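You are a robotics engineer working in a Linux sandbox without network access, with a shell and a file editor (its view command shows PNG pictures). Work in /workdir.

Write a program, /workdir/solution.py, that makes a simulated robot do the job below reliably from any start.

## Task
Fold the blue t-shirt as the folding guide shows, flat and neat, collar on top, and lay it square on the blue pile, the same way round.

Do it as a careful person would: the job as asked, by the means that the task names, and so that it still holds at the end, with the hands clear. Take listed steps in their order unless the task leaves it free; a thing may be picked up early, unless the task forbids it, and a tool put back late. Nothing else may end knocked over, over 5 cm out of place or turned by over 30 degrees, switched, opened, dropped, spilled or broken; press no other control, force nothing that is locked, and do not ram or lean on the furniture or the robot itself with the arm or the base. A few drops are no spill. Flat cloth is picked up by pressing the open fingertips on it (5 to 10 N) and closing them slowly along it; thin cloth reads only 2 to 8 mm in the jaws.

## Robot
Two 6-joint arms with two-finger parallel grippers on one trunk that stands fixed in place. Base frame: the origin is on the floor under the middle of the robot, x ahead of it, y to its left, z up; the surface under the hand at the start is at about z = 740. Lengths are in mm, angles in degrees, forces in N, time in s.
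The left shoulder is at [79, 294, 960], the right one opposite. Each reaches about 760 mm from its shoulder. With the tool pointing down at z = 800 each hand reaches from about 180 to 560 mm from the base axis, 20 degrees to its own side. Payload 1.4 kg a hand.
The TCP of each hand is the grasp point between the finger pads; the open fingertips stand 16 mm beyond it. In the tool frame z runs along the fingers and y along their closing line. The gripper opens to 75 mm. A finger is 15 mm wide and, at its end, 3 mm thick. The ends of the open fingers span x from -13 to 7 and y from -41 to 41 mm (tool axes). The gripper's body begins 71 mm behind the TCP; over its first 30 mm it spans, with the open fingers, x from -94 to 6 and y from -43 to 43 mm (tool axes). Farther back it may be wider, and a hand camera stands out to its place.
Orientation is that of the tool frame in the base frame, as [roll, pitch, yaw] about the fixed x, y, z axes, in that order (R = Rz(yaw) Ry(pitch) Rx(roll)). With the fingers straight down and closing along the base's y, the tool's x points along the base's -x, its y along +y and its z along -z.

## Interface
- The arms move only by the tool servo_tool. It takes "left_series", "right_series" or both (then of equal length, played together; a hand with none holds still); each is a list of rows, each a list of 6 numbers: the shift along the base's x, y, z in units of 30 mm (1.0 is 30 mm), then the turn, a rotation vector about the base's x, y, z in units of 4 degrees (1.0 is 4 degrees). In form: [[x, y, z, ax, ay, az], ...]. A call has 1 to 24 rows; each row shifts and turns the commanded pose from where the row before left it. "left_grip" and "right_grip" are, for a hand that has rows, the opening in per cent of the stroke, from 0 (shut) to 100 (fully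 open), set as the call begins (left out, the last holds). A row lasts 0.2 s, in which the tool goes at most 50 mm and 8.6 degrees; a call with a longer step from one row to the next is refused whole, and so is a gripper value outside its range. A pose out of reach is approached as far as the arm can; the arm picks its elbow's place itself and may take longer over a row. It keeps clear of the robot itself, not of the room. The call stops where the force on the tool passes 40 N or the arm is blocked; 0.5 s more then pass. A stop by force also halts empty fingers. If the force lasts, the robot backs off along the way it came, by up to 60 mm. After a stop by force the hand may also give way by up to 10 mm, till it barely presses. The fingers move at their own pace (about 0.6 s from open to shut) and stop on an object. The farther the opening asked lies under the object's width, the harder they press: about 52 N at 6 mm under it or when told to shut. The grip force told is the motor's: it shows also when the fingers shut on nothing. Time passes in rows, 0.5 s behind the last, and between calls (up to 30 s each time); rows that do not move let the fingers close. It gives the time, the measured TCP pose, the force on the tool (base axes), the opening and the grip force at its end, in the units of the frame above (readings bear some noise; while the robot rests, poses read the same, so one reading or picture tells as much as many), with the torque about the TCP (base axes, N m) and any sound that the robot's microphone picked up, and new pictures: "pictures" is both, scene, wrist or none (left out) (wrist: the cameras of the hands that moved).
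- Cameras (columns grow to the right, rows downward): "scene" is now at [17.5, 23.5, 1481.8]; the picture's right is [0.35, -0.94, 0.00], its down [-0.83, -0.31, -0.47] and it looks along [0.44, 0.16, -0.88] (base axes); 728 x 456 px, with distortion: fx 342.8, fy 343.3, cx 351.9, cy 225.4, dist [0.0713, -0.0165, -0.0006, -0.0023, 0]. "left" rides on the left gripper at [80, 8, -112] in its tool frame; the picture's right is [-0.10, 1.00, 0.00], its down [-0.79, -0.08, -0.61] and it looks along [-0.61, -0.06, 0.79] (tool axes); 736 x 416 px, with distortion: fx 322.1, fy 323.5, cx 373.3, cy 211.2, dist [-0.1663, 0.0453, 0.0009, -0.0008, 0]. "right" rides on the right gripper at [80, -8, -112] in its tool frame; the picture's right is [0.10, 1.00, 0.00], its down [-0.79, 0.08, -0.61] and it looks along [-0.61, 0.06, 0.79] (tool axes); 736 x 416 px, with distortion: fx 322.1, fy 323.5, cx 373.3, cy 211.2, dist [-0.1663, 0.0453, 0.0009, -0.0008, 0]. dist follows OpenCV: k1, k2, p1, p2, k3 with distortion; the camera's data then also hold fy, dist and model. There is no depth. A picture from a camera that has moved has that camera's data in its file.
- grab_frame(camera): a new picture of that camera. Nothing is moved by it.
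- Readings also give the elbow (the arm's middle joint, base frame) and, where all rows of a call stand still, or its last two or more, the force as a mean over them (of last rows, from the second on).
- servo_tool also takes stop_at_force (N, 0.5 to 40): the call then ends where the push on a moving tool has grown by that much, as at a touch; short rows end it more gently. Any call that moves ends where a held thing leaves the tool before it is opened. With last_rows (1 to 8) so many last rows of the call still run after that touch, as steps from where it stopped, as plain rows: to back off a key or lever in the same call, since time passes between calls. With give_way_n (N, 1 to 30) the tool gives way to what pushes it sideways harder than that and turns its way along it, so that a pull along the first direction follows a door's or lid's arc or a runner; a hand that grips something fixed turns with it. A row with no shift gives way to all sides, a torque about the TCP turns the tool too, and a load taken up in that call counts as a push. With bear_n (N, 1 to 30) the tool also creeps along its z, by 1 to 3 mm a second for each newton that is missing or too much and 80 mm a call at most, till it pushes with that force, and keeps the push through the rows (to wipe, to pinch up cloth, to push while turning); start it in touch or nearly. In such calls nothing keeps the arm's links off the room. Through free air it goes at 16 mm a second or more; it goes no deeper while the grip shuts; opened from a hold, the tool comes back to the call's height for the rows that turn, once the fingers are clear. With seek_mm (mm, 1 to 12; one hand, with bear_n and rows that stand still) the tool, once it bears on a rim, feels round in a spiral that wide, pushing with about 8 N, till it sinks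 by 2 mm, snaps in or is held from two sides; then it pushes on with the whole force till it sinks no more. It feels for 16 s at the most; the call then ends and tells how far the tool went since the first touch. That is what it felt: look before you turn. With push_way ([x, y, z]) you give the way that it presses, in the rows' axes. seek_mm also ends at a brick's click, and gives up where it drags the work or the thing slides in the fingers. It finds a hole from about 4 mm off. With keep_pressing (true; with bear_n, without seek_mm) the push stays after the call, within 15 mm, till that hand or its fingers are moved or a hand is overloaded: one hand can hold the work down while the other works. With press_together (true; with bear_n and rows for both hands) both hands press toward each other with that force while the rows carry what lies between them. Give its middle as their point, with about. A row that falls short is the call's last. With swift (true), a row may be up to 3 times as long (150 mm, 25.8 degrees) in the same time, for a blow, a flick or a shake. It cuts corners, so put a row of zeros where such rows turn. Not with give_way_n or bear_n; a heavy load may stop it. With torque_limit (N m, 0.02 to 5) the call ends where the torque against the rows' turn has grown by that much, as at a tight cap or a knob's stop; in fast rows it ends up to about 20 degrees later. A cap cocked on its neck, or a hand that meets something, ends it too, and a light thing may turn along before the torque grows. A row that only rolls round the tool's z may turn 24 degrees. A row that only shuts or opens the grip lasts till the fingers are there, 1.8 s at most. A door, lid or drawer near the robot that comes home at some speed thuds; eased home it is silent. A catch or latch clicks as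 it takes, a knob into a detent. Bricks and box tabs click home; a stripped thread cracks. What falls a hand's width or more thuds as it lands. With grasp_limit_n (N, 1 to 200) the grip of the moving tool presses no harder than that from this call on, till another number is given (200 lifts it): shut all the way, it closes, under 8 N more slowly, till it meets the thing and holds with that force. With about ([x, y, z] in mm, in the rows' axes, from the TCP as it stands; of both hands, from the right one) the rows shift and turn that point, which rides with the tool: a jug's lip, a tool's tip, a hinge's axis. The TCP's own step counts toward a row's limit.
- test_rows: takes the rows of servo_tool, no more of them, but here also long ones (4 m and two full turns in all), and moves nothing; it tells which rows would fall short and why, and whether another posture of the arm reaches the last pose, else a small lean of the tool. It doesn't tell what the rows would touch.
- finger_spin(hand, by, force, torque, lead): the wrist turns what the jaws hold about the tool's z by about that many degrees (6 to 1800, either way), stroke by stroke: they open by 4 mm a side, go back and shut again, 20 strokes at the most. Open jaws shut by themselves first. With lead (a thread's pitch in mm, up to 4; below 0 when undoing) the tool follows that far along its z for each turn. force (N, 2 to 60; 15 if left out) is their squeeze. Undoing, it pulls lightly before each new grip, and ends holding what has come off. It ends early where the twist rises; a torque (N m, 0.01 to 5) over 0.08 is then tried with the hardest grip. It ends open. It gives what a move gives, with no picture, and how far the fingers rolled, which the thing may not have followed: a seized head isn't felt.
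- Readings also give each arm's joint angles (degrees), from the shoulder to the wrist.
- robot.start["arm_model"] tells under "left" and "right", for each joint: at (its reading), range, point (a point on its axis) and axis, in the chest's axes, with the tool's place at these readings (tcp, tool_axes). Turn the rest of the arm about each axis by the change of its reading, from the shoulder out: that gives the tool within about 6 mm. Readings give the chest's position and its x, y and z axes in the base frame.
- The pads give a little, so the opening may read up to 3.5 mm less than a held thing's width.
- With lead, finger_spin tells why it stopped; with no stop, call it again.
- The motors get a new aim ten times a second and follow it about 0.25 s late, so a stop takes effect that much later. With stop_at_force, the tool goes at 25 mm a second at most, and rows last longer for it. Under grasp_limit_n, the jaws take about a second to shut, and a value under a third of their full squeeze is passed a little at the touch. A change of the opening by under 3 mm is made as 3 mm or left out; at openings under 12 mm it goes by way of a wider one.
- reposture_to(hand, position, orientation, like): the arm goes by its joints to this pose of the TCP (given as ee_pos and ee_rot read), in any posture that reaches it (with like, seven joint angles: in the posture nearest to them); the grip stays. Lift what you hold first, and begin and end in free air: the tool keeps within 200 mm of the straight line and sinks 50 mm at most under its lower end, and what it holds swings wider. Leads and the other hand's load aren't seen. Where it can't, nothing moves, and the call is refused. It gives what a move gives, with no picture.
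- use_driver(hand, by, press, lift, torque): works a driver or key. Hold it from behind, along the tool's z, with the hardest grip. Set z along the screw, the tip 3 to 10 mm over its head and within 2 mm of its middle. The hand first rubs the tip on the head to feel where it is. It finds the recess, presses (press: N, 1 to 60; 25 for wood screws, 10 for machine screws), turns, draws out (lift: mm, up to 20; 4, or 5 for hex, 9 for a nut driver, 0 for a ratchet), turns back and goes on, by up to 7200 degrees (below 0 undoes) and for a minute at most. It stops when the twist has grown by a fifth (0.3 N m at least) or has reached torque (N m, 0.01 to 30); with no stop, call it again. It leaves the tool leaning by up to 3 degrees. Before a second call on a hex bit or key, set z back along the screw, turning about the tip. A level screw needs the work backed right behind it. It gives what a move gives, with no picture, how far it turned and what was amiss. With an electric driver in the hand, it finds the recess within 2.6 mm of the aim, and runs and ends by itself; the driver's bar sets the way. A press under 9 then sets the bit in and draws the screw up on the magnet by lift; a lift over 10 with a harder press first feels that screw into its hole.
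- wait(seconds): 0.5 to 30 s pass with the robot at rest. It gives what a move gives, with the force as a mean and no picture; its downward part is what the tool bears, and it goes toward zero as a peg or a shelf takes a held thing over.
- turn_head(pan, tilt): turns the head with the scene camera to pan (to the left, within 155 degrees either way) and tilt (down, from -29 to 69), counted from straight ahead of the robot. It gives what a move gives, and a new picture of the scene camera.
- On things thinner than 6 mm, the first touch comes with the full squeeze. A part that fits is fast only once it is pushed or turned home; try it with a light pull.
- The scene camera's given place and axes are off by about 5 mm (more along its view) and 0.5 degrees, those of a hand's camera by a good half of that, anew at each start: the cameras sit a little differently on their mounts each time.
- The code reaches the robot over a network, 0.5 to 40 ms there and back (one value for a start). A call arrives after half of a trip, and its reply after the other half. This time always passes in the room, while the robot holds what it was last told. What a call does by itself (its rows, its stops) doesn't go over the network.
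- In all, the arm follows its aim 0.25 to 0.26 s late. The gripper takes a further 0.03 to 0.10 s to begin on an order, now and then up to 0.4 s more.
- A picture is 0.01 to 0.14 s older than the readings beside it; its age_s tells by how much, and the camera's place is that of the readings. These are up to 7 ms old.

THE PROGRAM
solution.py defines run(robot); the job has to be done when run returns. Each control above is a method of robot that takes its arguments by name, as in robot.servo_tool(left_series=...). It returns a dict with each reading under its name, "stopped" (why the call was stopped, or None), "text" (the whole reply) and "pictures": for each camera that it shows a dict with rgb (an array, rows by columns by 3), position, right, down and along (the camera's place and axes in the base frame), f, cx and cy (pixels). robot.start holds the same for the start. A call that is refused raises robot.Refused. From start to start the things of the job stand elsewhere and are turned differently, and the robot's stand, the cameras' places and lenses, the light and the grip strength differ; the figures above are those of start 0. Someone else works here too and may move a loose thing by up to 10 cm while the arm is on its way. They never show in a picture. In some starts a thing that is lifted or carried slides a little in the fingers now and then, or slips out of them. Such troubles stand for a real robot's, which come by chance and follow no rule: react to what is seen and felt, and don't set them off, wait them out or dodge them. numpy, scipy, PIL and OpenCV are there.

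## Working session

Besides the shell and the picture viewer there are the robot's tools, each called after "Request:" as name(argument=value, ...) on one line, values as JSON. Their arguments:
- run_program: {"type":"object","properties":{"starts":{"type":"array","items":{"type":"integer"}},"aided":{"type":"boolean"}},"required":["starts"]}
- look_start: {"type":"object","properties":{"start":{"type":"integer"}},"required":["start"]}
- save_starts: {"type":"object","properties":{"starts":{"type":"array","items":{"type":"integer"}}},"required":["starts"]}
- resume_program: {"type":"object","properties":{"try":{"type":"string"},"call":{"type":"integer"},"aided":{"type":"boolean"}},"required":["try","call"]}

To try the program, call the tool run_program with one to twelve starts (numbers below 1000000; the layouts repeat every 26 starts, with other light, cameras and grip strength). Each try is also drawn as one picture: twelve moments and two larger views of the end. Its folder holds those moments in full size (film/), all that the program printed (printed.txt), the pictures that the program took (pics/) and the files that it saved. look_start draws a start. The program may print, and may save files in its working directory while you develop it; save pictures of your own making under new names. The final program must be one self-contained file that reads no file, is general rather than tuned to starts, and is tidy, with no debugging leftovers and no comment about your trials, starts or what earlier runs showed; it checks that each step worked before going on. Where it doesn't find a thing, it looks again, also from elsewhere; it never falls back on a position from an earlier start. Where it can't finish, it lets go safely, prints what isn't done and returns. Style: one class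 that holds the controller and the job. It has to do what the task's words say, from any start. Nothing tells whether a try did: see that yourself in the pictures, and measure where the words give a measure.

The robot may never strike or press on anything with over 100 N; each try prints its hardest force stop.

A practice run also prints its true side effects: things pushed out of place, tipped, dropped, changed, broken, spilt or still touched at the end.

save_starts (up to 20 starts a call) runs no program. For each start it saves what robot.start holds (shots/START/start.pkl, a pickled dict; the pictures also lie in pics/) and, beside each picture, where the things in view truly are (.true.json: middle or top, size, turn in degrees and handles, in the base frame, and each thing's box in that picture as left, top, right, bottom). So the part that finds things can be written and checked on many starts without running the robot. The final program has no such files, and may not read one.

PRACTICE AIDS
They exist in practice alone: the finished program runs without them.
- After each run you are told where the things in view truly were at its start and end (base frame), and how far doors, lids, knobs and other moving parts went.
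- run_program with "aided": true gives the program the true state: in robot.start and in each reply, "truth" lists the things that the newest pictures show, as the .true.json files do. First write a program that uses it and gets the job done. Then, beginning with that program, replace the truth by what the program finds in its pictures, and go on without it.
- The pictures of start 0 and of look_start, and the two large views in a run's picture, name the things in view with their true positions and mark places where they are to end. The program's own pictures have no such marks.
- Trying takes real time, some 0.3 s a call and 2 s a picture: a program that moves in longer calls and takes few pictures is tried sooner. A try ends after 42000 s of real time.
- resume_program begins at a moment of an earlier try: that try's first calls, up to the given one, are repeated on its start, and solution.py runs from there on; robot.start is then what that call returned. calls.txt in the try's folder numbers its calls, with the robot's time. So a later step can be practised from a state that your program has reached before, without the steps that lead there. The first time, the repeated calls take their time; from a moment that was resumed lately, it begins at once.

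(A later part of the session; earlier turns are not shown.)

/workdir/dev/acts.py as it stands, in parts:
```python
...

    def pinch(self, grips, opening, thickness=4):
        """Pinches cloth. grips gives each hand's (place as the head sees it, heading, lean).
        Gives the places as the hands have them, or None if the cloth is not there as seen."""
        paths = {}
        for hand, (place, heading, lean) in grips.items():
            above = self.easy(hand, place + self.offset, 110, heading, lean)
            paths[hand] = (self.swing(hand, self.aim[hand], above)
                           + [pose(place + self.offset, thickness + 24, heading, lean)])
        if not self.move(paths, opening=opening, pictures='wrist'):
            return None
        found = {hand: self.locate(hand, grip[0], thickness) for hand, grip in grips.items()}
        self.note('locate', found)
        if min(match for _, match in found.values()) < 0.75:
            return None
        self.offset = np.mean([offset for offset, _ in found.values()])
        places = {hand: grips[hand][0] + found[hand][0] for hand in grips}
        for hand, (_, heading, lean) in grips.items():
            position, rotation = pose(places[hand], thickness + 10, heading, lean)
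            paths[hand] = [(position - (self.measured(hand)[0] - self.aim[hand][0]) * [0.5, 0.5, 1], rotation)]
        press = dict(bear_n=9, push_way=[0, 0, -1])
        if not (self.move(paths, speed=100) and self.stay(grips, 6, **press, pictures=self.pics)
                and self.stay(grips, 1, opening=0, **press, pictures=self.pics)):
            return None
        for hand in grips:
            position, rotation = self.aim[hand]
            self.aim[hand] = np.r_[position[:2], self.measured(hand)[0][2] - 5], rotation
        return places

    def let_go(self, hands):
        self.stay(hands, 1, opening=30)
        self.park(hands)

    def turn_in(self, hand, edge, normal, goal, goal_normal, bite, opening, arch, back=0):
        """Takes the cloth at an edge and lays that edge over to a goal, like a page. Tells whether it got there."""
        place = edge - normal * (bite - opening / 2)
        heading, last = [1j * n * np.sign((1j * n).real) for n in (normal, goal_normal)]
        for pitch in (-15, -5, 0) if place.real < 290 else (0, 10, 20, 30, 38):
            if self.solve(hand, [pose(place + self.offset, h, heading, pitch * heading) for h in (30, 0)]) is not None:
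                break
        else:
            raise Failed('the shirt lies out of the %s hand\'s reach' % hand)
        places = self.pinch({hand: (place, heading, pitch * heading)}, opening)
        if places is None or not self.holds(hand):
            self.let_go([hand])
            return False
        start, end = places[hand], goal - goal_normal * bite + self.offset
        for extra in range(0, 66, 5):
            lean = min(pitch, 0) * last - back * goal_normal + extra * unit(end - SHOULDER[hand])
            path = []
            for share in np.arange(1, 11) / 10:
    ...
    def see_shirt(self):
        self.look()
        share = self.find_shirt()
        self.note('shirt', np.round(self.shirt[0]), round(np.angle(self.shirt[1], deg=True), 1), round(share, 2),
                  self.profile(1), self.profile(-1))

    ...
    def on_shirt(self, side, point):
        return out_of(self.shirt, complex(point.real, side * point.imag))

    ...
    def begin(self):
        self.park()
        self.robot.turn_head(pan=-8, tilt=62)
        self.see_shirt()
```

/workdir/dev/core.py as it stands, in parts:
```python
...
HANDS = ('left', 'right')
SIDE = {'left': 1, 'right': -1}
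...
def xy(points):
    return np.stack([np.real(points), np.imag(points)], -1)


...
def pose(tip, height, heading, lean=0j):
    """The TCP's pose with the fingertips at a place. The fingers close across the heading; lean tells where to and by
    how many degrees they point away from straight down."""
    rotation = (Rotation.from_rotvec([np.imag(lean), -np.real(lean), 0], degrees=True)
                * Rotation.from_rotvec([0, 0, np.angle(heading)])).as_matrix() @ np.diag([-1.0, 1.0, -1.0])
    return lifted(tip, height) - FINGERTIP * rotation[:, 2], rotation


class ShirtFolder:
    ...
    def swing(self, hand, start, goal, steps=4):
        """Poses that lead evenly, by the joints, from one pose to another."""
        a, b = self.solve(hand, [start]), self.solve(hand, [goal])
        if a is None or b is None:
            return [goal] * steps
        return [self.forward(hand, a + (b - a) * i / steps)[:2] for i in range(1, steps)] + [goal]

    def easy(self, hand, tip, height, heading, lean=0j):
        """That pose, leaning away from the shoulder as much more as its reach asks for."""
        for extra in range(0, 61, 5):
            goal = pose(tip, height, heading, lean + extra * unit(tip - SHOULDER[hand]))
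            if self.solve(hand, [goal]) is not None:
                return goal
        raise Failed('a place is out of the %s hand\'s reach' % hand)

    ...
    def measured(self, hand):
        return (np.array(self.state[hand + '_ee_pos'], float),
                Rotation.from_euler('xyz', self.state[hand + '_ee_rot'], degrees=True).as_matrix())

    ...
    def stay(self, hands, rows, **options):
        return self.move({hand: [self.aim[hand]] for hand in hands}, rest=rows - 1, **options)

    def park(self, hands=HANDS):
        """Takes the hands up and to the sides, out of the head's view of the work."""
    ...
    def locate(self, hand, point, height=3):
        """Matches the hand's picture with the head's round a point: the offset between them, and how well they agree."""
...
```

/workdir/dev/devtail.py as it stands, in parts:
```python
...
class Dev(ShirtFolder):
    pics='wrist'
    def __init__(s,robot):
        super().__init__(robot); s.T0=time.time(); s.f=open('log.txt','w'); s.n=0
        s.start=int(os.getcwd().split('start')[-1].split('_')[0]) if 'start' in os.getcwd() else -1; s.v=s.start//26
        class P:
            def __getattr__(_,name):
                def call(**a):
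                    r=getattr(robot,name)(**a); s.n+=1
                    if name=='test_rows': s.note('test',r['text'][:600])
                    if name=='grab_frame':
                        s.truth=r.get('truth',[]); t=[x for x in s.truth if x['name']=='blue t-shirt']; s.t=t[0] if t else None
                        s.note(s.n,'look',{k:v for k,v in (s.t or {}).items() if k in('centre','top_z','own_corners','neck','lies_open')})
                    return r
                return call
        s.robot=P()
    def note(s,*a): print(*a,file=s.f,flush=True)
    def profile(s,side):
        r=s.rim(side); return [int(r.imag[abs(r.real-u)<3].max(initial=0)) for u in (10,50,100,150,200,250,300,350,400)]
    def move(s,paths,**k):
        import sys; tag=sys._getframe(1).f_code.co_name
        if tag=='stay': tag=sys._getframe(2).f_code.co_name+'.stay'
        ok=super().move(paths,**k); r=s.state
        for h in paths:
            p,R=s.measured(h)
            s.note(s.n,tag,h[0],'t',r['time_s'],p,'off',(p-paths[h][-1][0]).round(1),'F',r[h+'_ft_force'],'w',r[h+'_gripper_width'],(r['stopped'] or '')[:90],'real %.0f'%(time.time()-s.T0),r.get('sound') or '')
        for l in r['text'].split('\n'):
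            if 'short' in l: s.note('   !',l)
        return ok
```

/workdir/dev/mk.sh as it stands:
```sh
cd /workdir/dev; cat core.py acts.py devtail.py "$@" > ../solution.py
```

View /tmp/a.png

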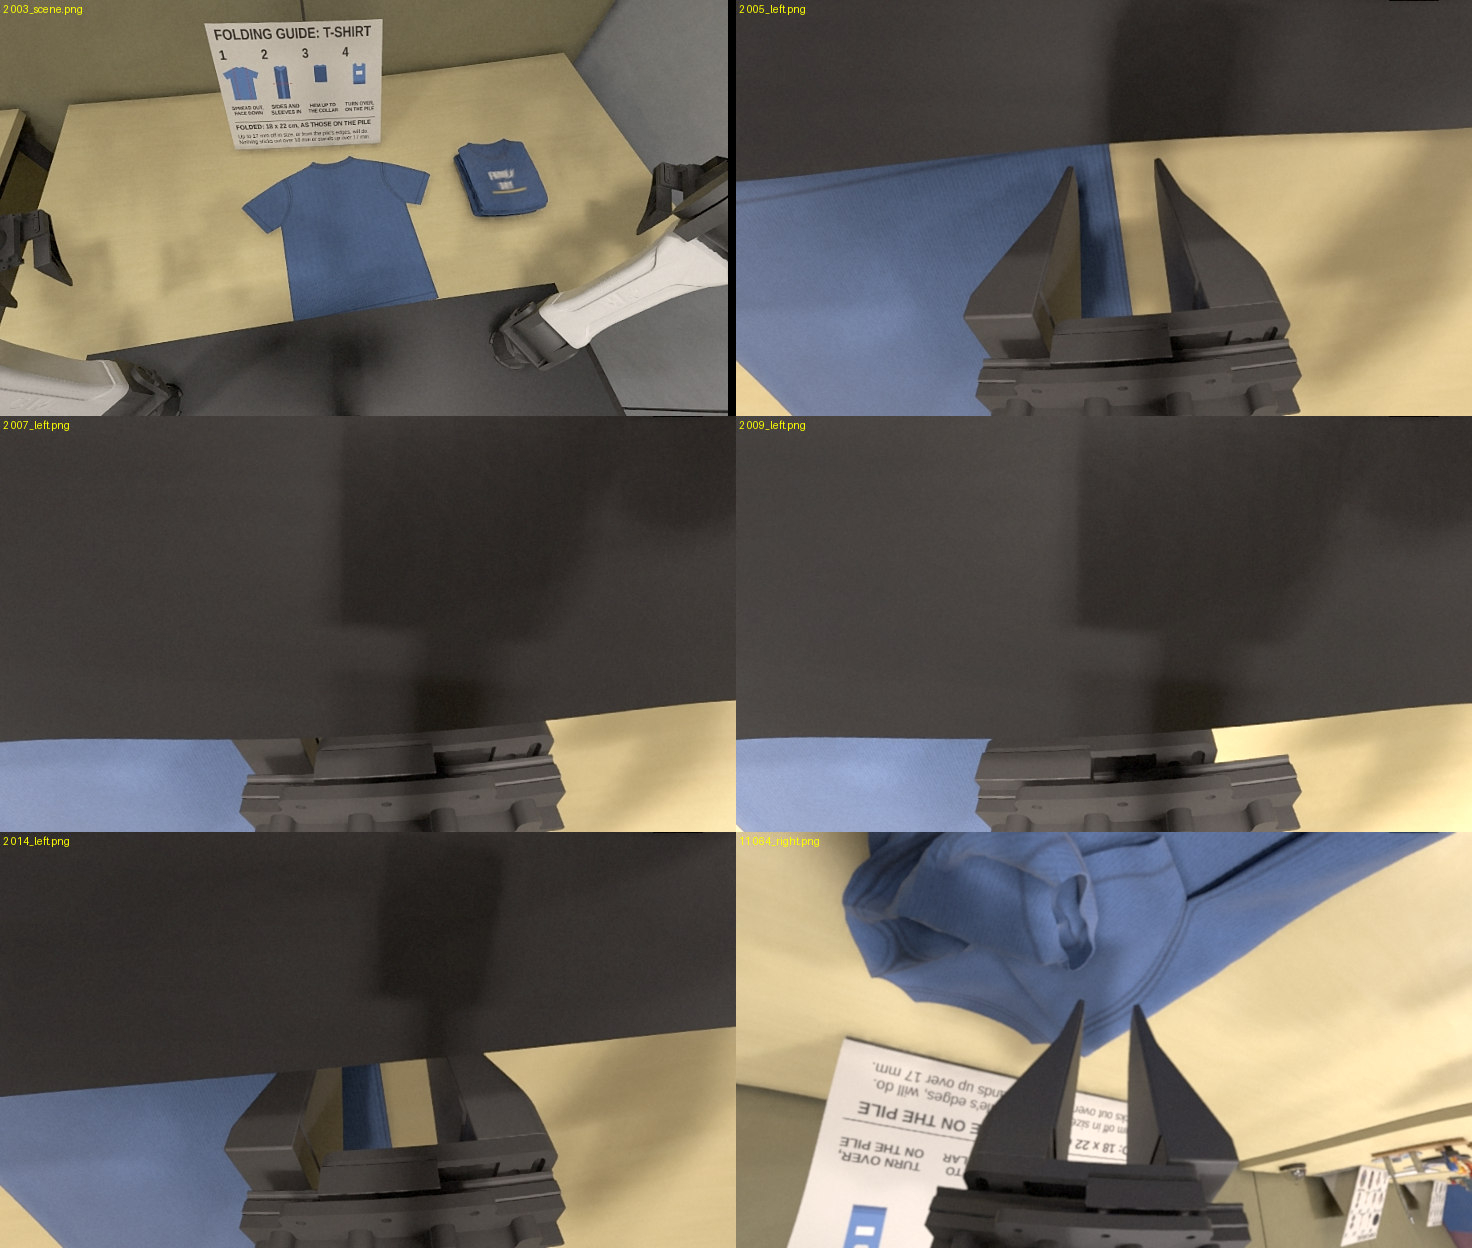

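```bash
cd /workdir/dev; python3 - <<'E'
s=open('acts.py').read()
a=s.index("    def pinch("); b=s.index("    def let_go")
s=s[:a]+'''    def pinch(self, grips, bite, opening, thickness=4, tilt=0):
        """Pinches an edge of cloth: one finger pins it, bite away from the edge, and the other one comes in to it.
        grips gives each hand's (edge as the head sees it, outward normal, heading, pitch). Gives where the hands
        hold the cloth, or None if it is not there as seen."""
        def over(hand, offset, height, closed=0):
            edge, normal, heading, pitch = grips[hand]
            return pose(edge + offset - normal * (bite - (1 - closed) * opening / 2), height, heading,
                        pitch * heading - tilt * normal)

        paths = {}
        for hand, (edge, _, heading, pitch) in grips.items():
            above = self.easy(hand, edge + self.offset, 110, heading, pitch * heading)
            paths[hand] = self.swing(hand, self.aim[hand], above) + [over(hand, self.offset, thickness + 24)]
        if not self.move(paths, opening=opening, pictures='wrist'):
            return None
        found = {hand: self.locate(hand, grip[0], thickness) for hand, grip in grips.items()}
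        self.note('locate', found)
        if min(match for _, match in found.values()) < 0.75:
            return None
        self.offset = np.mean([offset for offset, _ in found.values()])
        for hand in grips:
            position, rotation = over(hand, found[hand][0], thickness + 10)
            paths[hand] = [(position - (self.measured(hand)[0] - self.aim[hand][0]) * [0.5, 0.5, 1], rotation)]
        press = dict(bear_n=self.force, push_way=[0, 0, -1], pictures=self.pics)
        if not (self.move(paths, speed=100) and self.stay(grips, 6, **press)):
            return None
        paths = {hand: [(self.aim[hand][0] - np.r_[xy(grip[1]) * opening / 2, 0], self.aim[hand][1])]
                 for hand, grip in grips.items()}
        if not self.move(paths, opening=0, rest=1, **press):
            return None
        for hand in grips:
            position, rotation = self.aim[hand]
            self.aim[hand] = np.r_[position[:2], self.measured(hand)[0][2] - 5], rotation
        return {hand: edge + found[hand][0] - normal * bite for hand, (edge, normal, _, _) in grips.items()}

'''+s[b:]
s=s.replace("places = self.pinch({hand: (place, heading, pitch * heading)}, opening)","places = self.pinch({hand: (edge, normal, heading, pitch)}, bite, opening)")
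s=s.replace("for pitch in (-15, -5, 0) if place.real < 290 else","for pitch in (-float(np.interp(place.real, [190, 290], [32, 0])), 0) if place.real < 290 else")
open('acts.py','w').write(s)
s=open('devtail.py').read()
s=s.replace("    pics='wrist'\n","    pics='wrist'; force=8\n"); open('devtail.py','w').write(s)
E
cat > e6.py <<'E'
VAR={'I':(22,36),'J':(16,28),'K':(35,30),'L':(27,22)}
def run(robot):
    b=Dev(robot); b.begin(); names=list(VAR); pitch=(-10,-10,-30,-30)[b.v%4]
    for i in range(4):
        n=names[(b.v+i)%4]; bite,op=VAR[n]
        G={h:(b.on_shirt(SIDE[h],16+165j),1j*SIDE[h]*b.shirt[1],b.shirt[1],pitch) for h in HANDS}
        P=b.pinch(G,bite,op); w=[b.state[h+'_gripper_width'] for h in HANDS]
        if P:
            b.move({h:[pose(P[h],25,b.shirt[1],pitch*b.shirt[1])] for h in HANDS},pictures='wrist'); w+=[b.state[h+'_gripper_width'] for h in HANDS]
        print('RES',n,pitch,w); b.note('RES',n,w)
        b.stay(HANDS,1,opening=40); b.move({h:[pose(b.on_shirt(SIDE[h],30+190j),70,b.shirt[1],pitch*b.shirt[1])] for h in HANDS})
    b.park(); b.see_shirt()
E
sh mk.sh e6.py; python3 fake.py 11 /workdir/runs/007_start11/pics/003_scene.png 2>&1 | tail -5
```

```text
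RES I -10 [2.5, 2.5, 2.5, 2.5]
RES J -10 [2.5, 2.5, 2.5, 2.5]
RES K -10 [2.5, 2.5, 2.5, 2.5]
RES L -10 [2.5, 2.5, 2.5, 2.5]
time 38.399999999999984
```

Request:
run_program(starts=[11,37,63,89,115,141], aided=true)

```text
start 11: the program ran to its end; ended at 44 s after 33 calls; force stops 0; side effects: none; picture: runs/010_start11/film.png
truly, at the start (base frame, mm): blue t-shirt middle [480.0, 39.0, 742.0], its own corners (two of the hem, then the upper outer ends) [[244.0, -123.0, 742.0], [252.0, 210.0, 742.0], [600.0, 289.0, 743.0], [589.0, -216.0, 743.0]], the middle of its top edge [682.0, 34.0, 742.0], 100% lying open; folded blue t-shirt middle [410.0, -320.0, 792.0], turned -84.0 degrees; folded blue t-shirt middle [416.0, -321.0, 771.0], turned -83.0 degrees; folded blue t-shirt middle [421.0, -316.0, 750.0], turned -85.0 degrees
truly, at the end (base frame, mm): blue t-shirt middle [458.0, 36.0, 742.0], its own corners (two of the hem, then the upper outer ends) [[226.0, -124.0, 742.0], [236.0, 198.0, 742.0], [573.0, 287.0, 742.0], [570.0, -216.0, 742.0]], the middle of its top edge [660.0, 35.0, 742.0], 100% lying open; folded blue t-shirt middle [410.0, -320.0, 792.0], turned -84.0 degrees; folded blue t-shirt middle [416.0, -321.0, 771.0], turned -83.0 degrees; folded blue t-shirt middle [421.0, -316.0, 750.0], turned -85.0 degrees
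RES I -10 [1.9, 0.0, 1.9, 0.0]
RES J -10 [1.9, 0.0, 1.8, 0.0]
RES K -10 [3.1, 3.0, 3.1, 3.0]
RES L -10 [2.0, 1.5, 1.9, 0.0]

start 37: the program ran to its end; ended at 45 s after 33 calls; force stops 0; side effects: none; picture: runs/010_start37/film.png
truly, at the start (base frame, mm): blue t-shirt middle [480.0, 39.0, 742.0], its own corners (two of the hem, then the upper outer ends) [[244.0, -123.0, 742.0], [252.0, 210.0, 742.0], [600.0, 289.0, 743.0], [589.0, -216.0, 743.0]], the middle of its top edge [682.0, 34.0, 742.0], 100% lying open; folded blue t-shirt middle [410.0, -320.0, 792.0], turned -84.0 degrees; folded blue t-shirt middle [416.0, -321.0, 771.0], turned -83.0 degrees; folded blue t-shirt middle [421.0, -316.0, 750.0], turned -85.0 degrees
truly, at the end (base frame, mm): blue t-shirt middle [460.0, 39.0, 742.0], its own corners (two of the hem, then the upper outer ends) [[228.0, -122.0, 743.0], [235.0, 200.0, 748.0], [576.0, 290.0, 742.0], [573.0, -214.0, 742.0]], the middle of its top edge [662.0, 38.0, 742.0], 100% lying open; folded blue t-shirt middle [410.0, -320.0, 792.0], turned -84.0 degrees; folded blue t-shirt middle [416.0, -321.0, 771.0], turned -83.0 degrees; folded blue t-shirt middle [421.0, -316.0, 750.0], turned -85.0 degrees
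RES J -10 [1.9, 0.0, 1.9, 0.0]
RES K -10 [3.7, 2.8, 3.7, 2.8]
RES L -10 [1.2, 0.0, 0.9, 0.0]
RES I -10 [2.5, 0.0, 2.5, 0.0]

start 63: the program ran to its end; ended at 43 s after 33 calls; force stops 0; side effects: none; picture: runs/010_start63/film.png
truly, at the start (base frame, mm): blue t-shirt middle [480.0, 39.0, 742.0], its own corners (two of the hem, then the upper outer ends) [[244.0, -123.0, 742.0], [252.0, 210.0, 742.0], [600.0, 289.0, 743.0], [589.0, -216.0, 743.0]], the middle of its top edge [682.0, 34.0, 742.0], 100% lying open; folded blue t-shirt middle [410.0, -320.0, 792.0], turned -84.0 degrees; folded blue t-shirt middle [416.0, -321.0, 771.0], turned -83.0 degrees; folded blue t-shirt middle [421.0, -316.0, 750.0], turned -85.0 degrees
truly, at the end (base frame, mm): blue t-shirt middle [446.0, 42.0, 742.0], its own corners (two of the hem, then the upper outer ends) [[220.0, -119.0, 746.0], [221.0, 195.0, 752.0], [551.0, 296.0, 742.0], [564.0, -208.0, 742.0]], the middle of its top edge [648.0, 46.0, 742.0], 100% lying open; folded blue t-shirt middle [410.0, -320.0, 792.0], turned -84.0 degrees; folded blue t-shirt middle [416.0, -321.0, 771.0], turned -83.0 degrees; folded blue t-shirt middle [421.0, -316.0, 750.0], turned -85.0 degrees
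RES K -30 [2.2, 0.4, 1.8, 0.4]
RES L -30 [1.8, 0.0, 1.8, 0.0]
RES I -30 [2.2, 2.5, 2.2, 2.5]
RES J -30 [2.2, 0.0, 2.2, 0.0]

start 89: the program ran to its end; ended at 42 s after 33 calls; force stops 0; side effects: none; picture: runs/010_start89/film.png
truly, at the start (base frame, mm): blue t-shirt middle [480.0, 39.0, 742.0], its own corners (two of the hem, then the upper outer ends) [[244.0, -123.0, 742.0], [251.0, 210.0, 742.0], [600.0, 289.0, 743.0], [589.0, -216.0, 743.0]], the middle of its top edge [682.0, 35.0, 742.0], 100% lying open; folded blue t-shirt middle [410.0, -320.0, 792.0], turned -84.0 degrees; folded blue t-shirt middle [416.0, -321.0, 771.0], turned -83.0 degrees; folded blue t-shirt middle [421.0, -315.0, 750.0], turned -85.0 degrees
truly, at the end (base frame, mm): blue t-shirt middle [445.0, 38.0, 743.0], its own corners (two of the hem, then the upper outer ends) [[222.0, -120.0, 743.0], [229.0, 179.0, 751.0], [551.0, 291.0, 742.0], [561.0, -212.0, 742.0]], the middle of its top edge [647.0, 41.0, 742.0], 100% lying open; folded blue t-shirt middle [410.0, -320.0, 792.0], turned -84.0 degrees; folded blue t-shirt middle [416.0, -321.0, 771.0], turned -83.0 degrees; folded blue t-shirt middle [421.0, -315.0, 750.0], turned -85.0 degrees
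RES L -30 [0.0, 0.0, 0.0, 0.0]
RES I -30 [2.1, 0.0, 2.1, 0.0]
RES J -30 [2.3, 0.0, 2.3, 0.0]
RES K -30 [3.6, 2.3, 3.4, 2.3]

start 115: the program ran to its end; ended at 43 s after 33 calls; force stops 0; side effects: none; picture: runs/010_start115/film.png
truly, at the start (base frame, mm): blue t-shirt middle [480.0, 39.0, 742.0], its own corners (two of the hem, then the upper outer ends) [[244.0, -123.0, 742.0], [252.0, 210.0, 742.0], [600.0, 289.0, 743.0], [589.0, -216.0, 743.0]], the middle of its top edge [682.0, 34.0, 742.0], 100% lying open; folded blue t-shirt middle [410.0, -320.0, 792.0], turned -84.0 degrees; folded blue t-shirt middle [416.0, -321.0, 771.0], turned -83.0 degrees; folded blue t-shirt middle [421.0, -316.0, 750.0], turned -85.0 degrees
truly, at the end (base frame, mm): blue t-shirt middle [456.0, 39.0, 742.0], its own corners (two of the hem, then the upper outer ends) [[225.0, -121.0, 742.0], [229.0, 197.0, 750.0], [570.0, 292.0, 742.0], [570.0, -213.0, 742.0]], the middle of its top edge [659.0, 39.0, 742.0], 100% lying open; folded blue t-shirt middle [410.0, -320.0, 792.0], turned -84.0 degrees; folded blue t-shirt middle [416.0, -321.0, 771.0], turned -83.0 degrees; folded blue t-shirt middle [421.0, -316.0, 750.0], turned -85.0 degrees
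RES I -10 [2.0, 0.0, 2.0, 0.0]
RES J -10 [1.7, 0.0, 1.7, 0.0]
RES K -10 [3.5, 3.2, 3.5, 3.2]
RES L -10 [2.0, 2.0, 2.0, 0.0]

start 141: the program ran to its end; ended at 44 s after 33 calls; force stops 0; side effects: none; picture: runs/010_start141/film.png
truly, at the start (base frame, mm): blue t-shirt middle [480.0, 39.0, 742.0], its own corners (two of the hem, then the upper outer ends) [[244.0, -123.0, 742.0], [252.0, 210.0, 742.0], [600.0, 289.0, 743.0], [589.0, -216.0, 743.0]], the middle of its top edge [682.0, 34.0, 742.0], 100% lying open; folded blue t-shirt middle [410.0, -320.0, 792.0], turned -84.0 degrees; folded blue t-shirt middle [416.0, -321.0, 771.0], turned -83.0 degrees; folded blue t-shirt middle [421.0, -316.0, 750.0], turned -85.0 degrees
truly, at the end (base frame, mm): blue t-shirt middle [456.0, 38.0, 742.0], its own corners (two of the hem, then the upper outer ends) [[228.0, -115.0, 742.0], [232.0, 198.0, 751.0], [572.0, 289.0, 742.0], [567.0, -216.0, 742.0]], the middle of its top edge [659.0, 36.0, 742.0], 100% lying open; folded blue t-shirt middle [410.0, -320.0, 792.0], turned -84.0 degrees; folded blue t-shirt middle [416.0, -321.0, 771.0], turned -83.0 degrees; folded blue t-shirt middle [421.0, -316.0, 750.0], turned -85.0 degrees
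RES J -10 [1.7, 0.0, 1.7, 0.0]
RES K -10 [3.2, 0.0, 3.2, 0.0]
RES L -10 [2.3, 3.8, 2.3, 3.8]
RES I -10 [2.0, 2.0, 2.0, 2.0]
```

```bash
cd /workdir; ls; ls dev runs; cat dev/core.py
```

```text
dev
pics
runs
shots
solution.py
start0
dev:
acts.py
bot2.py
core.py
crop.py
devtail.py
e1.py
e2.py
e3.py
e4.py
e5.py
e6.py
fake.py
hem.py
kin.py
lib.py
mk.sh
mont.py
see.py
tops.py
vis.py

runs:
003_start7
004_start2
004_start28
004_start54
005_start102
005_start128
005_start154
005_start24
005_start50
005_start76
006_start102
006_start24
006_start50
006_start76
007_start11
007_start115
007_start141
007_start37
007_start63
007_start89
008_start11
008_start115
008_start141
008_start167
008_start193
008_start219
008_start245
008_start271
008_start297
008_start37
008_start63
008_start89
009_start11
009_start2
009_start24
009_start37
010_start11
010_start115
010_start141
010_start37
010_start63
010_start89
"""Folds the blue t-shirt as the guide shows and lays it on the blue pile.

Points on the table are complex numbers x + iy (mm). A frame is a pair (origin, heading): in the shirt's frame the real
part runs from the hem to the collar and the imaginary part to the left. Heights count from the table.
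"""
from types import SimpleNamespace

import cv2
import numpy as np
from scipy.optimize import least_squares
from scipy.spatial import cKDTree
from scipy.spatial.transform import Rotation

TABLE = 740.0
FINGERTIP = 16.0                                    # beyond the TCP
HANDS = ('left', 'right')
SIDE = {'left': 1, 'right': -1}
SHOULDER = {'left': 60 + 300j, 'right': 60 - 300j}
JOINTS = [0, 1, 3, 4, 5, 6]                         # the third of the seven readings is no joint

# The left half of the spread shirt, from the hem's corner round the sleeve to the middle of the collar.
BODY = [165j, 261 + 165j, 250 + 204j, 333 + 256j, 342 + 253j, 394 + 166j]
COLLAR = [429 + 78j, 444 + 54j, 433 + 28j, 430]
# The left half of a folded shirt, from its middle.
FOLDED = [-115, -113 + 80j, -100 + 89j, 84 + 89j, 104 + 51j, 93 + 26j, 90]
PILE_HEIGHT = 60.0


class Failed(Exception):
    """A step that could not be done."""


def turn(degrees):
    return np.exp(1j * np.radians(degrees))


def unit(z):
    return z / abs(z)


def out_of(frame, points):
    return frame[0] + frame[1] * points


def into(frame, points):
    return (points - frame[0]) / frame[1]


def xy(points):
    return np.stack([np.real(points), np.imag(points)], -1)


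def lifted(points, height):
    return np.stack(np.broadcast_arrays(np.real(points), np.imag(points), TABLE + height), -1)


def ring(left, right):
    return np.r_[left, np.conj(right)[::-1]]


def along(polygon, step=1.0):
    """Points all round a closed polygon."""
    return np.concatenate([np.linspace(a, b, max(1, int(abs(b - a) / step)), endpoint=False)
                           for a, b in zip(polygon, np.roll(polygon, -1))])


def disc(radius):
    return cv2.getStructuringElement(cv2.MORPH_ELLIPSE, (2 * int(round(radius)) + 1,) * 2)


def pose(tip, height, heading, lean=0j):
    """The TCP's pose with the fingertips at a place. The fingers close across the heading; lean tells where to and by
    how many degrees they point away from straight down."""
    rotation = (Rotation.from_rotvec([np.imag(lean), -np.real(lean), 0], degrees=True)
                * Rotation.from_rotvec([0, 0, np.angle(heading)])).as_matrix() @ np.diag([-1.0, 1.0, -1.0])
    return lifted(tip, height) - FINGERTIP * rotation[:, 2], rotation


class ShirtFolder:
    def __init__(self, robot):
        self.robot = robot
        self.state = robot.start
        self.aim = {hand: self.measured(hand) for hand in HANDS}
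        self.arms = {hand: {key: np.array(value) for key, value in robot.start['arm_model'][hand].items()}
                     for hand in HANDS}
        self.chest = np.array([0.0, 0.0, robot.start['chest position'][2]])
        self.offset = 0j                            # from where the head sees a thing to where a hand finds it
        self.scene = self.shirt = self.pile = None
        self.halves = {1: BODY, -1: BODY}           # each half's outline; None while it is being folded

    # ---- the arms' geometry ----

    def forward(self, hand, angles):
        """The tool's position and rotation, and a point on and the direction of each joint's axis."""
        arm = self.arms[hand]
        rotation, shift, points, axes = np.eye(3), self.chest, [], []
        turns = Rotation.from_rotvec(arm['axis'][JOINTS] * (angles - arm['at'][JOINTS])[:, None], degrees=True)
        for point, axis, step in zip(arm['point'][JOINTS], arm['axis'][JOINTS], turns.as_matrix()):
            points.append(rotation @ point + shift)
            axes.append(rotation @ axis)
            shift = shift + rotation @ (point - step @ point)
            rotation = rotation @ step
        return rotation @ arm['tcp'] + shift, rotation @ arm['tool_axes'].T, np.array(points), np.array(axes)

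    def solve(self, hand, poses):
        """The joint angles at the last of these poses, or None if one of them is out of easy reach."""
        low, high = self.arms[hand]['range'][JOINTS].T + np.array([[3], [-3]])
        low[2] = 20
        bearing = np.angle(complex(*poses[0][0][:2]) - SHOULDER[hand], deg=True)
        angles = np.array([-SIDE[hand] * bearing, 40, 100, 40, 90, 0])
        for position, rotation in poses:
            for _ in range(25):
                p, r, points, axes = self.forward(hand, angles)
                error = np.r_[position - p, 200 * Rotation.from_matrix(rotation @ r.T).as_rotvec()]
                if np.linalg.norm(error) < 0.5:
                    break
                jacobian = np.vstack([np.cross(axes, p - points).T, 200 * axes.T])
                step = np.degrees(np.linalg.solve(jacobian.T @ jacobian + 100 * np.eye(6), jacobian.T @ error))
                angles = np.clip(angles + step * min(1, 25 / np.abs(step).max()), low, high)
            else:
                return None
        return angles

    def swing(self, hand, start, goal, steps=4):
        """Poses that lead evenly, by the joints, from one pose to another."""
        a, b = self.solve(hand, [start]), self.solve(hand, [goal])
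        if a is None or b is None:
            return [goal] * steps
        return [self.forward(hand, a + (b - a) * i / steps)[:2] for i in range(1, steps)] + [goal]

    def easy(self, hand, tip, height, heading, lean=0j):
        """That pose, leaning away from the shoulder as much more as its reach asks for."""
        for extra in range(0, 61, 5):
            goal = pose(tip, height, heading, lean + extra * unit(tip - SHOULDER[hand]))
            if self.solve(hand, [goal]) is not None:
                return goal
        raise Failed('a place is out of the %s hand\'s reach' % hand)

    # ---- motion ----

    def measured(self, hand):
        return (np.array(self.state[hand + '_ee_pos'], float),
                Rotation.from_euler('xyz', self.state[hand + '_ee_rot'], degrees=True).as_matrix())

    def holds(self, hand):
        return 0.9 < self.state[hand + '_gripper_width'] < 25

    def move(self, paths, speed=245, rest=0, opening=None, pictures='none', **options):
        """Leads the hands through their poses together. Tells whether they got to the end."""
        rows, aim = {hand: [] for hand in paths}, dict(self.aim)
        for goals in zip(*paths.values()):
            steps = [np.r_[p - aim[hand][0], Rotation.from_matrix(r @ aim[hand][1].T).as_rotvec(degrees=True)]
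                     for hand, (p, r) in zip(paths, goals)]
            seconds = max(max(np.linalg.norm(s[:3]) / speed, np.linalg.norm(s[3:]) / 42) for s in steps)
            count = max(1, int(np.ceil(seconds / 0.2)))
            for hand, step, goal in zip(paths, steps, goals):
                rows[hand] += [list(step / count / [30, 30, 30, 4, 4, 4])] * count
                aim[hand] = goal
        if opening is not None:
            options.update({hand + '_grip': opening / 0.75 for hand in paths})
        rows = {hand + '_series': series + [[0] * 6] * rest for hand, series in rows.items()}
        total = len(next(iter(rows.values())))
        for first in range(0, total, 24):
            self.servo(pictures=pictures if first + 24 >= total else 'none', **options,
                       **{name: series[first:first + 24] for name, series in rows.items()})
            if self.state['stopped'] or 'out of reach' in self.state['text']:
                self.aim.update({hand: self.measured(hand) for hand in paths})
                return False
        self.aim = aim
        return True

    def servo(self, **arguments):
        self.state = self.robot.servo_tool(**arguments)

    def stay(self, hands, rows, **options):
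        return self.move({hand: [self.aim[hand]] for hand in hands}, rest=rows - 1, **options)

    def park(self, hands=HANDS):
        """Takes the hands up and to the sides, out of the head's view of the work."""
        places = {'left': pose(260 + 470j, 194, turn(20)), 'right': pose(200 - 600j, 194, turn(-30))}
        for _ in range(3):
            paths = {}
            for hand in hands:
                position, rotation = self.aim[hand]
                tip = position + FINGERTIP * rotation[:, 2]
                heading = unit(complex(rotation[1, 1], -rotation[0, 1]))
                lean = 57 * complex(*rotation[:2, 2])
                up = self.easy(hand, complex(*tip[:2]), max(tip[2] - TABLE, 130), heading, lean)
                paths[hand] = [up] + self.swing(hand, up, places[hand])
            if self.move(paths):
                return
        raise Failed('an arm cannot be taken aside')

    # ---- seeing ----

    @staticmethod
    def project(picture, points):
        rays = points - picture['position']
        depth = np.maximum(rays @ picture['along'], 1e-3)
        x, y = rays @ picture['right'] / depth, rays @ picture['down'] / depth
        k1, k2, p1, p2, k3 = picture['dist']
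        r2 = x * x + y * y
        gain = 1 + r2 * (k1 + r2 * (k2 + r2 * k3))
        column = picture['f'] * (x * gain + 2 * p1 * x * y + p2 * (r2 + 2 * x * x)) + picture['cx']
        row = picture['fy'] * (y * gain + p1 * (r2 + 2 * y * y) + 2 * p2 * x * y) + picture['cy']
        return [np.where(r2 < 3, value, -1e4).astype(np.float32) for value in (column, row)]

    def view(self, picture, height, corner=120 - 760j, size=760 + 1320j, grain=1.5):
        """A picture laid onto a level plane, with masks of blue cloth and bare table and the edge between them."""
        def blueness(image):
            return (image[..., 2] - image[..., 0]) / (image.sum(-1) + 15)

        grid = corner + np.arange(0, size.real, grain)[:, None] + 1j * np.arange(0, size.imag, grain)
        column, row = self.project(picture, lifted(grid, height))
        image = cv2.GaussianBlur(picture['rgb'].astype(np.float32), (0, 0), 0.7)
        counts, levels = np.histogram(blueness(image), np.arange(0.11, 0.4, 0.01))
        cloth_level = levels[counts.argmax()] + 0.005 if counts.max() > 300 else 0.2
        inside = (column > 1) & (row > 1) & (column < image.shape[1] - 2) & (row < image.shape[0] - 2)
        image = cv2.remap(image, column, row, cv2.INTER_LINEAR)
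        blue, light = blueness(image) - cloth_level, image.mean(-1)
        core = cv2.morphologyEx(np.uint8((blue > -0.11) & inside), cv2.MORPH_OPEN, disc(3 / grain))
        table = cv2.morphologyEx(np.uint8((blue < -0.285) & inside & (light > 35)), cv2.MORPH_OPEN, disc(2 / grain))
        cloth = np.uint8(blue > -0.21) & cv2.dilate(core, disc(4 / grain))
        rim = (cloth > cv2.erode(cloth, disc(1))) & (cv2.dilate(table, disc(6 / grain)) > 0)
        return SimpleNamespace(picture=picture, height=height, corner=corner, grain=grain, grid=grid, blue=blue,
                               light=light, cloth=cloth, table=table, edge=grid[rim])

    @staticmethod
    def fill(view, polygon):
        mask = np.zeros(view.cloth.shape, np.uint8)
        return cv2.fillPoly(mask, [np.int32(np.round(xy((polygon - view.corner) / view.grain)[:, ::-1]))], 1)

    @staticmethod
    def sample(view, image, points):
        index = np.float32(xy(np.atleast_2d(points - view.corner) / view.grain))
        return cv2.remap(np.float32(image), index[..., 1], index[..., 0], cv2.INTER_LINEAR)

    @staticmethod
    def fit(edge, model, frame, reaches=(20, 12, 8, 5)):
        """Moves a frame till its model lies on the edge. Also gives the share of the model that has edge on it."""
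        def moved(x):
            return frame[0] + complex(x[0], x[1]), frame[1] * turn(x[2] / 4)

        tree, x = cKDTree(xy(model)), np.zeros(3)
        for reach in reaches:
            near = edge[tree.query(xy(into(moved(x), edge)))[0] < reach]
            if len(near) < 20:
                return frame, 0.0
            x = least_squares(lambda x: np.r_[tree.query(xy(into(moved(x), near)))[0], 0.03 * x], x,
                              loss='soft_l1', f_scale=2, max_nfev=20).x
        return moved(x), np.mean(cKDTree(xy(into(moved(x), edge))).query(xy(model))[0] < 4)

    def search(self, view, outline, known, angles):
        """The frame in which an outline covers cloth best. known tells which places round the outline count."""
        grain, reach = 4 * view.grain, 340
        size, middle = int(reach / grain), complex(outline.real.max() + outline.real.min()) / 2
        image = cv2.copyMakeBorder((np.float32(view.cloth) - view.table)[::4, ::4], *[size] * 4, cv2.BORDER_CONSTANT)
        steps = np.arange(-size, size + 1) * grain
        best = (-np.inf, None)
        for heading in turn(angles):
            shape = np.zeros((2 * size + 1,) * 2, np.uint8)
            cv2.fillPoly(shape, [np.int32(np.round(xy((outline - middle) * heading / grain)[:, ::-1])) + size], 1)
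            weight = (2.0 * shape - cv2.dilate(shape, disc(4))) * known((steps[:, None] + 1j * steps) / heading + middle)
            _, score, _, (j, i) = cv2.minMaxLoc(cv2.matchTemplate(image, np.float32(weight), cv2.TM_CCORR))
            if score > best[0]:
                best = score, (view.corner + grain * complex(i, j) - middle * heading, heading)
        return best[1]

    def find_print(self, view):
        """The frame of a folded shirt that lies face up, from the white words and the yellow bar under them."""
        solid = cv2.morphologyEx(view.cloth, cv2.MORPH_CLOSE, disc(20 / view.grain))
        marks = np.uint8(view.blue < -0.12) & cv2.erode(solid, disc(12 / view.grain))
        count, labels = cv2.connectedComponents(cv2.dilate(marks, disc(10 / view.grain)))
        best = (0, None)
        for label in range(1, count):
            mark = (labels == label) & (marks > 0)
            points = view.grid[mark]
            if not 900 < len(points) * view.grain ** 2 < 6000:
                continue
            for heading in turn(np.arange(-180, 180, 3)):
                local = into((points.mean(), heading), points)
                bar = local.real < np.percentile(local.real, 1) + 10
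                span = np.ptp(local.imag[bar])
                score = bar.sum() * view.grain ** 2 * (view.blue[mark][bar].mean() < view.blue[mark][~bar].mean() + 0.03)
                if 65 < span < 105 and 50 < np.ptp(local.real) < 90 and score > best[0]:
                    best = score, (points[bar], heading)
        if best[1] is None:
            return None
        bar, heading = best[1]
        heading = heading * np.sqrt(unit(-np.sum(((bar - bar.mean()) / heading) ** 2)))
        return bar.mean() + 65 * heading, heading

    def shadow(self, view, frame, low, high):
        """The outline that a stack of folded shirts between two heights has in a view."""
        eye = view.picture['position']
        foot, outline = complex(*eye[:2]), out_of(frame, ring(FOLDED, FOLDED))
        return [foot + (outline - foot) * (eye[2] - TABLE - view.height) / (eye[2] - TABLE - h) for h in (low, high)]

    def look(self):
        """A new view of the table from the head, with the pile found and blanked out."""
        picture = self.robot.grab_frame(camera='scene')['pictures']['scene']
        self.pile = self.find_print(self.view(picture, PILE_HEIGHT, grain=2)) or self.pile
        view = self.scene = self.view(picture, 3)
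        if self.pile:
            hull = cv2.convexHull(np.float32(xy(np.concatenate(self.shadow(view, self.pile, 0, PILE_HEIGHT)))))[:, 0]
            pile = cv2.dilate(self.fill(view, hull[:, 0] + 1j * hull[:, 1]), disc(14 / view.grain))
            view.bare = view.cloth & (1 - pile)
            view.edge = view.edge[self.sample(view, pile, view.edge)[0] == 0]

    def find_shirt(self):
        """Finds the shirt's frame in the newest view, by those parts of its outline that are known."""
        def known(points):
            return np.all([(side * points.imag < 60) | (half is not None) for side, half in self.halves.items()], 0)

        outline = ring(*[list(self.halves[side] or [90j]) + COLLAR for side in (1, -1)])
        model = along(outline)
        model, share = model[known(model)], 0
        if self.shirt:
            frame, share = self.fit(self.scene.edge, model, self.shirt)
        if share < 0.7:
            angles = np.angle(self.shirt[1], deg=True) + np.arange(-36, 37, 6) if self.shirt else np.arange(-180, 180, 6)
            other, better = self.fit(self.scene.edge, model, self.search(self.scene, outline, known, angles))
            if better > share:
                frame, share = other, better
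        if share > 0.4:
            self.shirt = frame
        return share

    def locate(self, hand, point, height=3):
        """Matches the hand's picture with the head's round a point: the offset between them, and how well they agree."""
        def signed(view):
            return np.where(view.cloth, 1.0, -1.0 * cv2.dilate(view.table, disc(3)))

        size, slack = 60, 24
        near = self.view(self.state['pictures'][hand], height, point + self.offset - size * (1 + 1j),
                         (2 * size + 0.5) * (1 + 1j), 1)
        bell = np.exp(-0.5 * (np.arange(-size, size + 1) / 30) ** 2)
        patch = np.float32(signed(near) * np.outer(bell, bell))
        steps = np.arange(-size - slack, size + slack + 1)
        far = self.sample(self.scene, signed(self.scene), point + steps[:, None] + 1j * steps)
        shifts = np.arange(-slack, slack + 1)[:, None] + 1j * np.arange(-slack, slack + 1)
        scores = cv2.matchTemplate(cv2.GaussianBlur(far, (0, 0), 1.5), patch, cv2.TM_CCORR) - 0.5 * abs(shifts) ** 2
        return self.offset - shifts.flat[scores.argmax()], scores.max() / max(np.abs(patch).sum(), 500)
```

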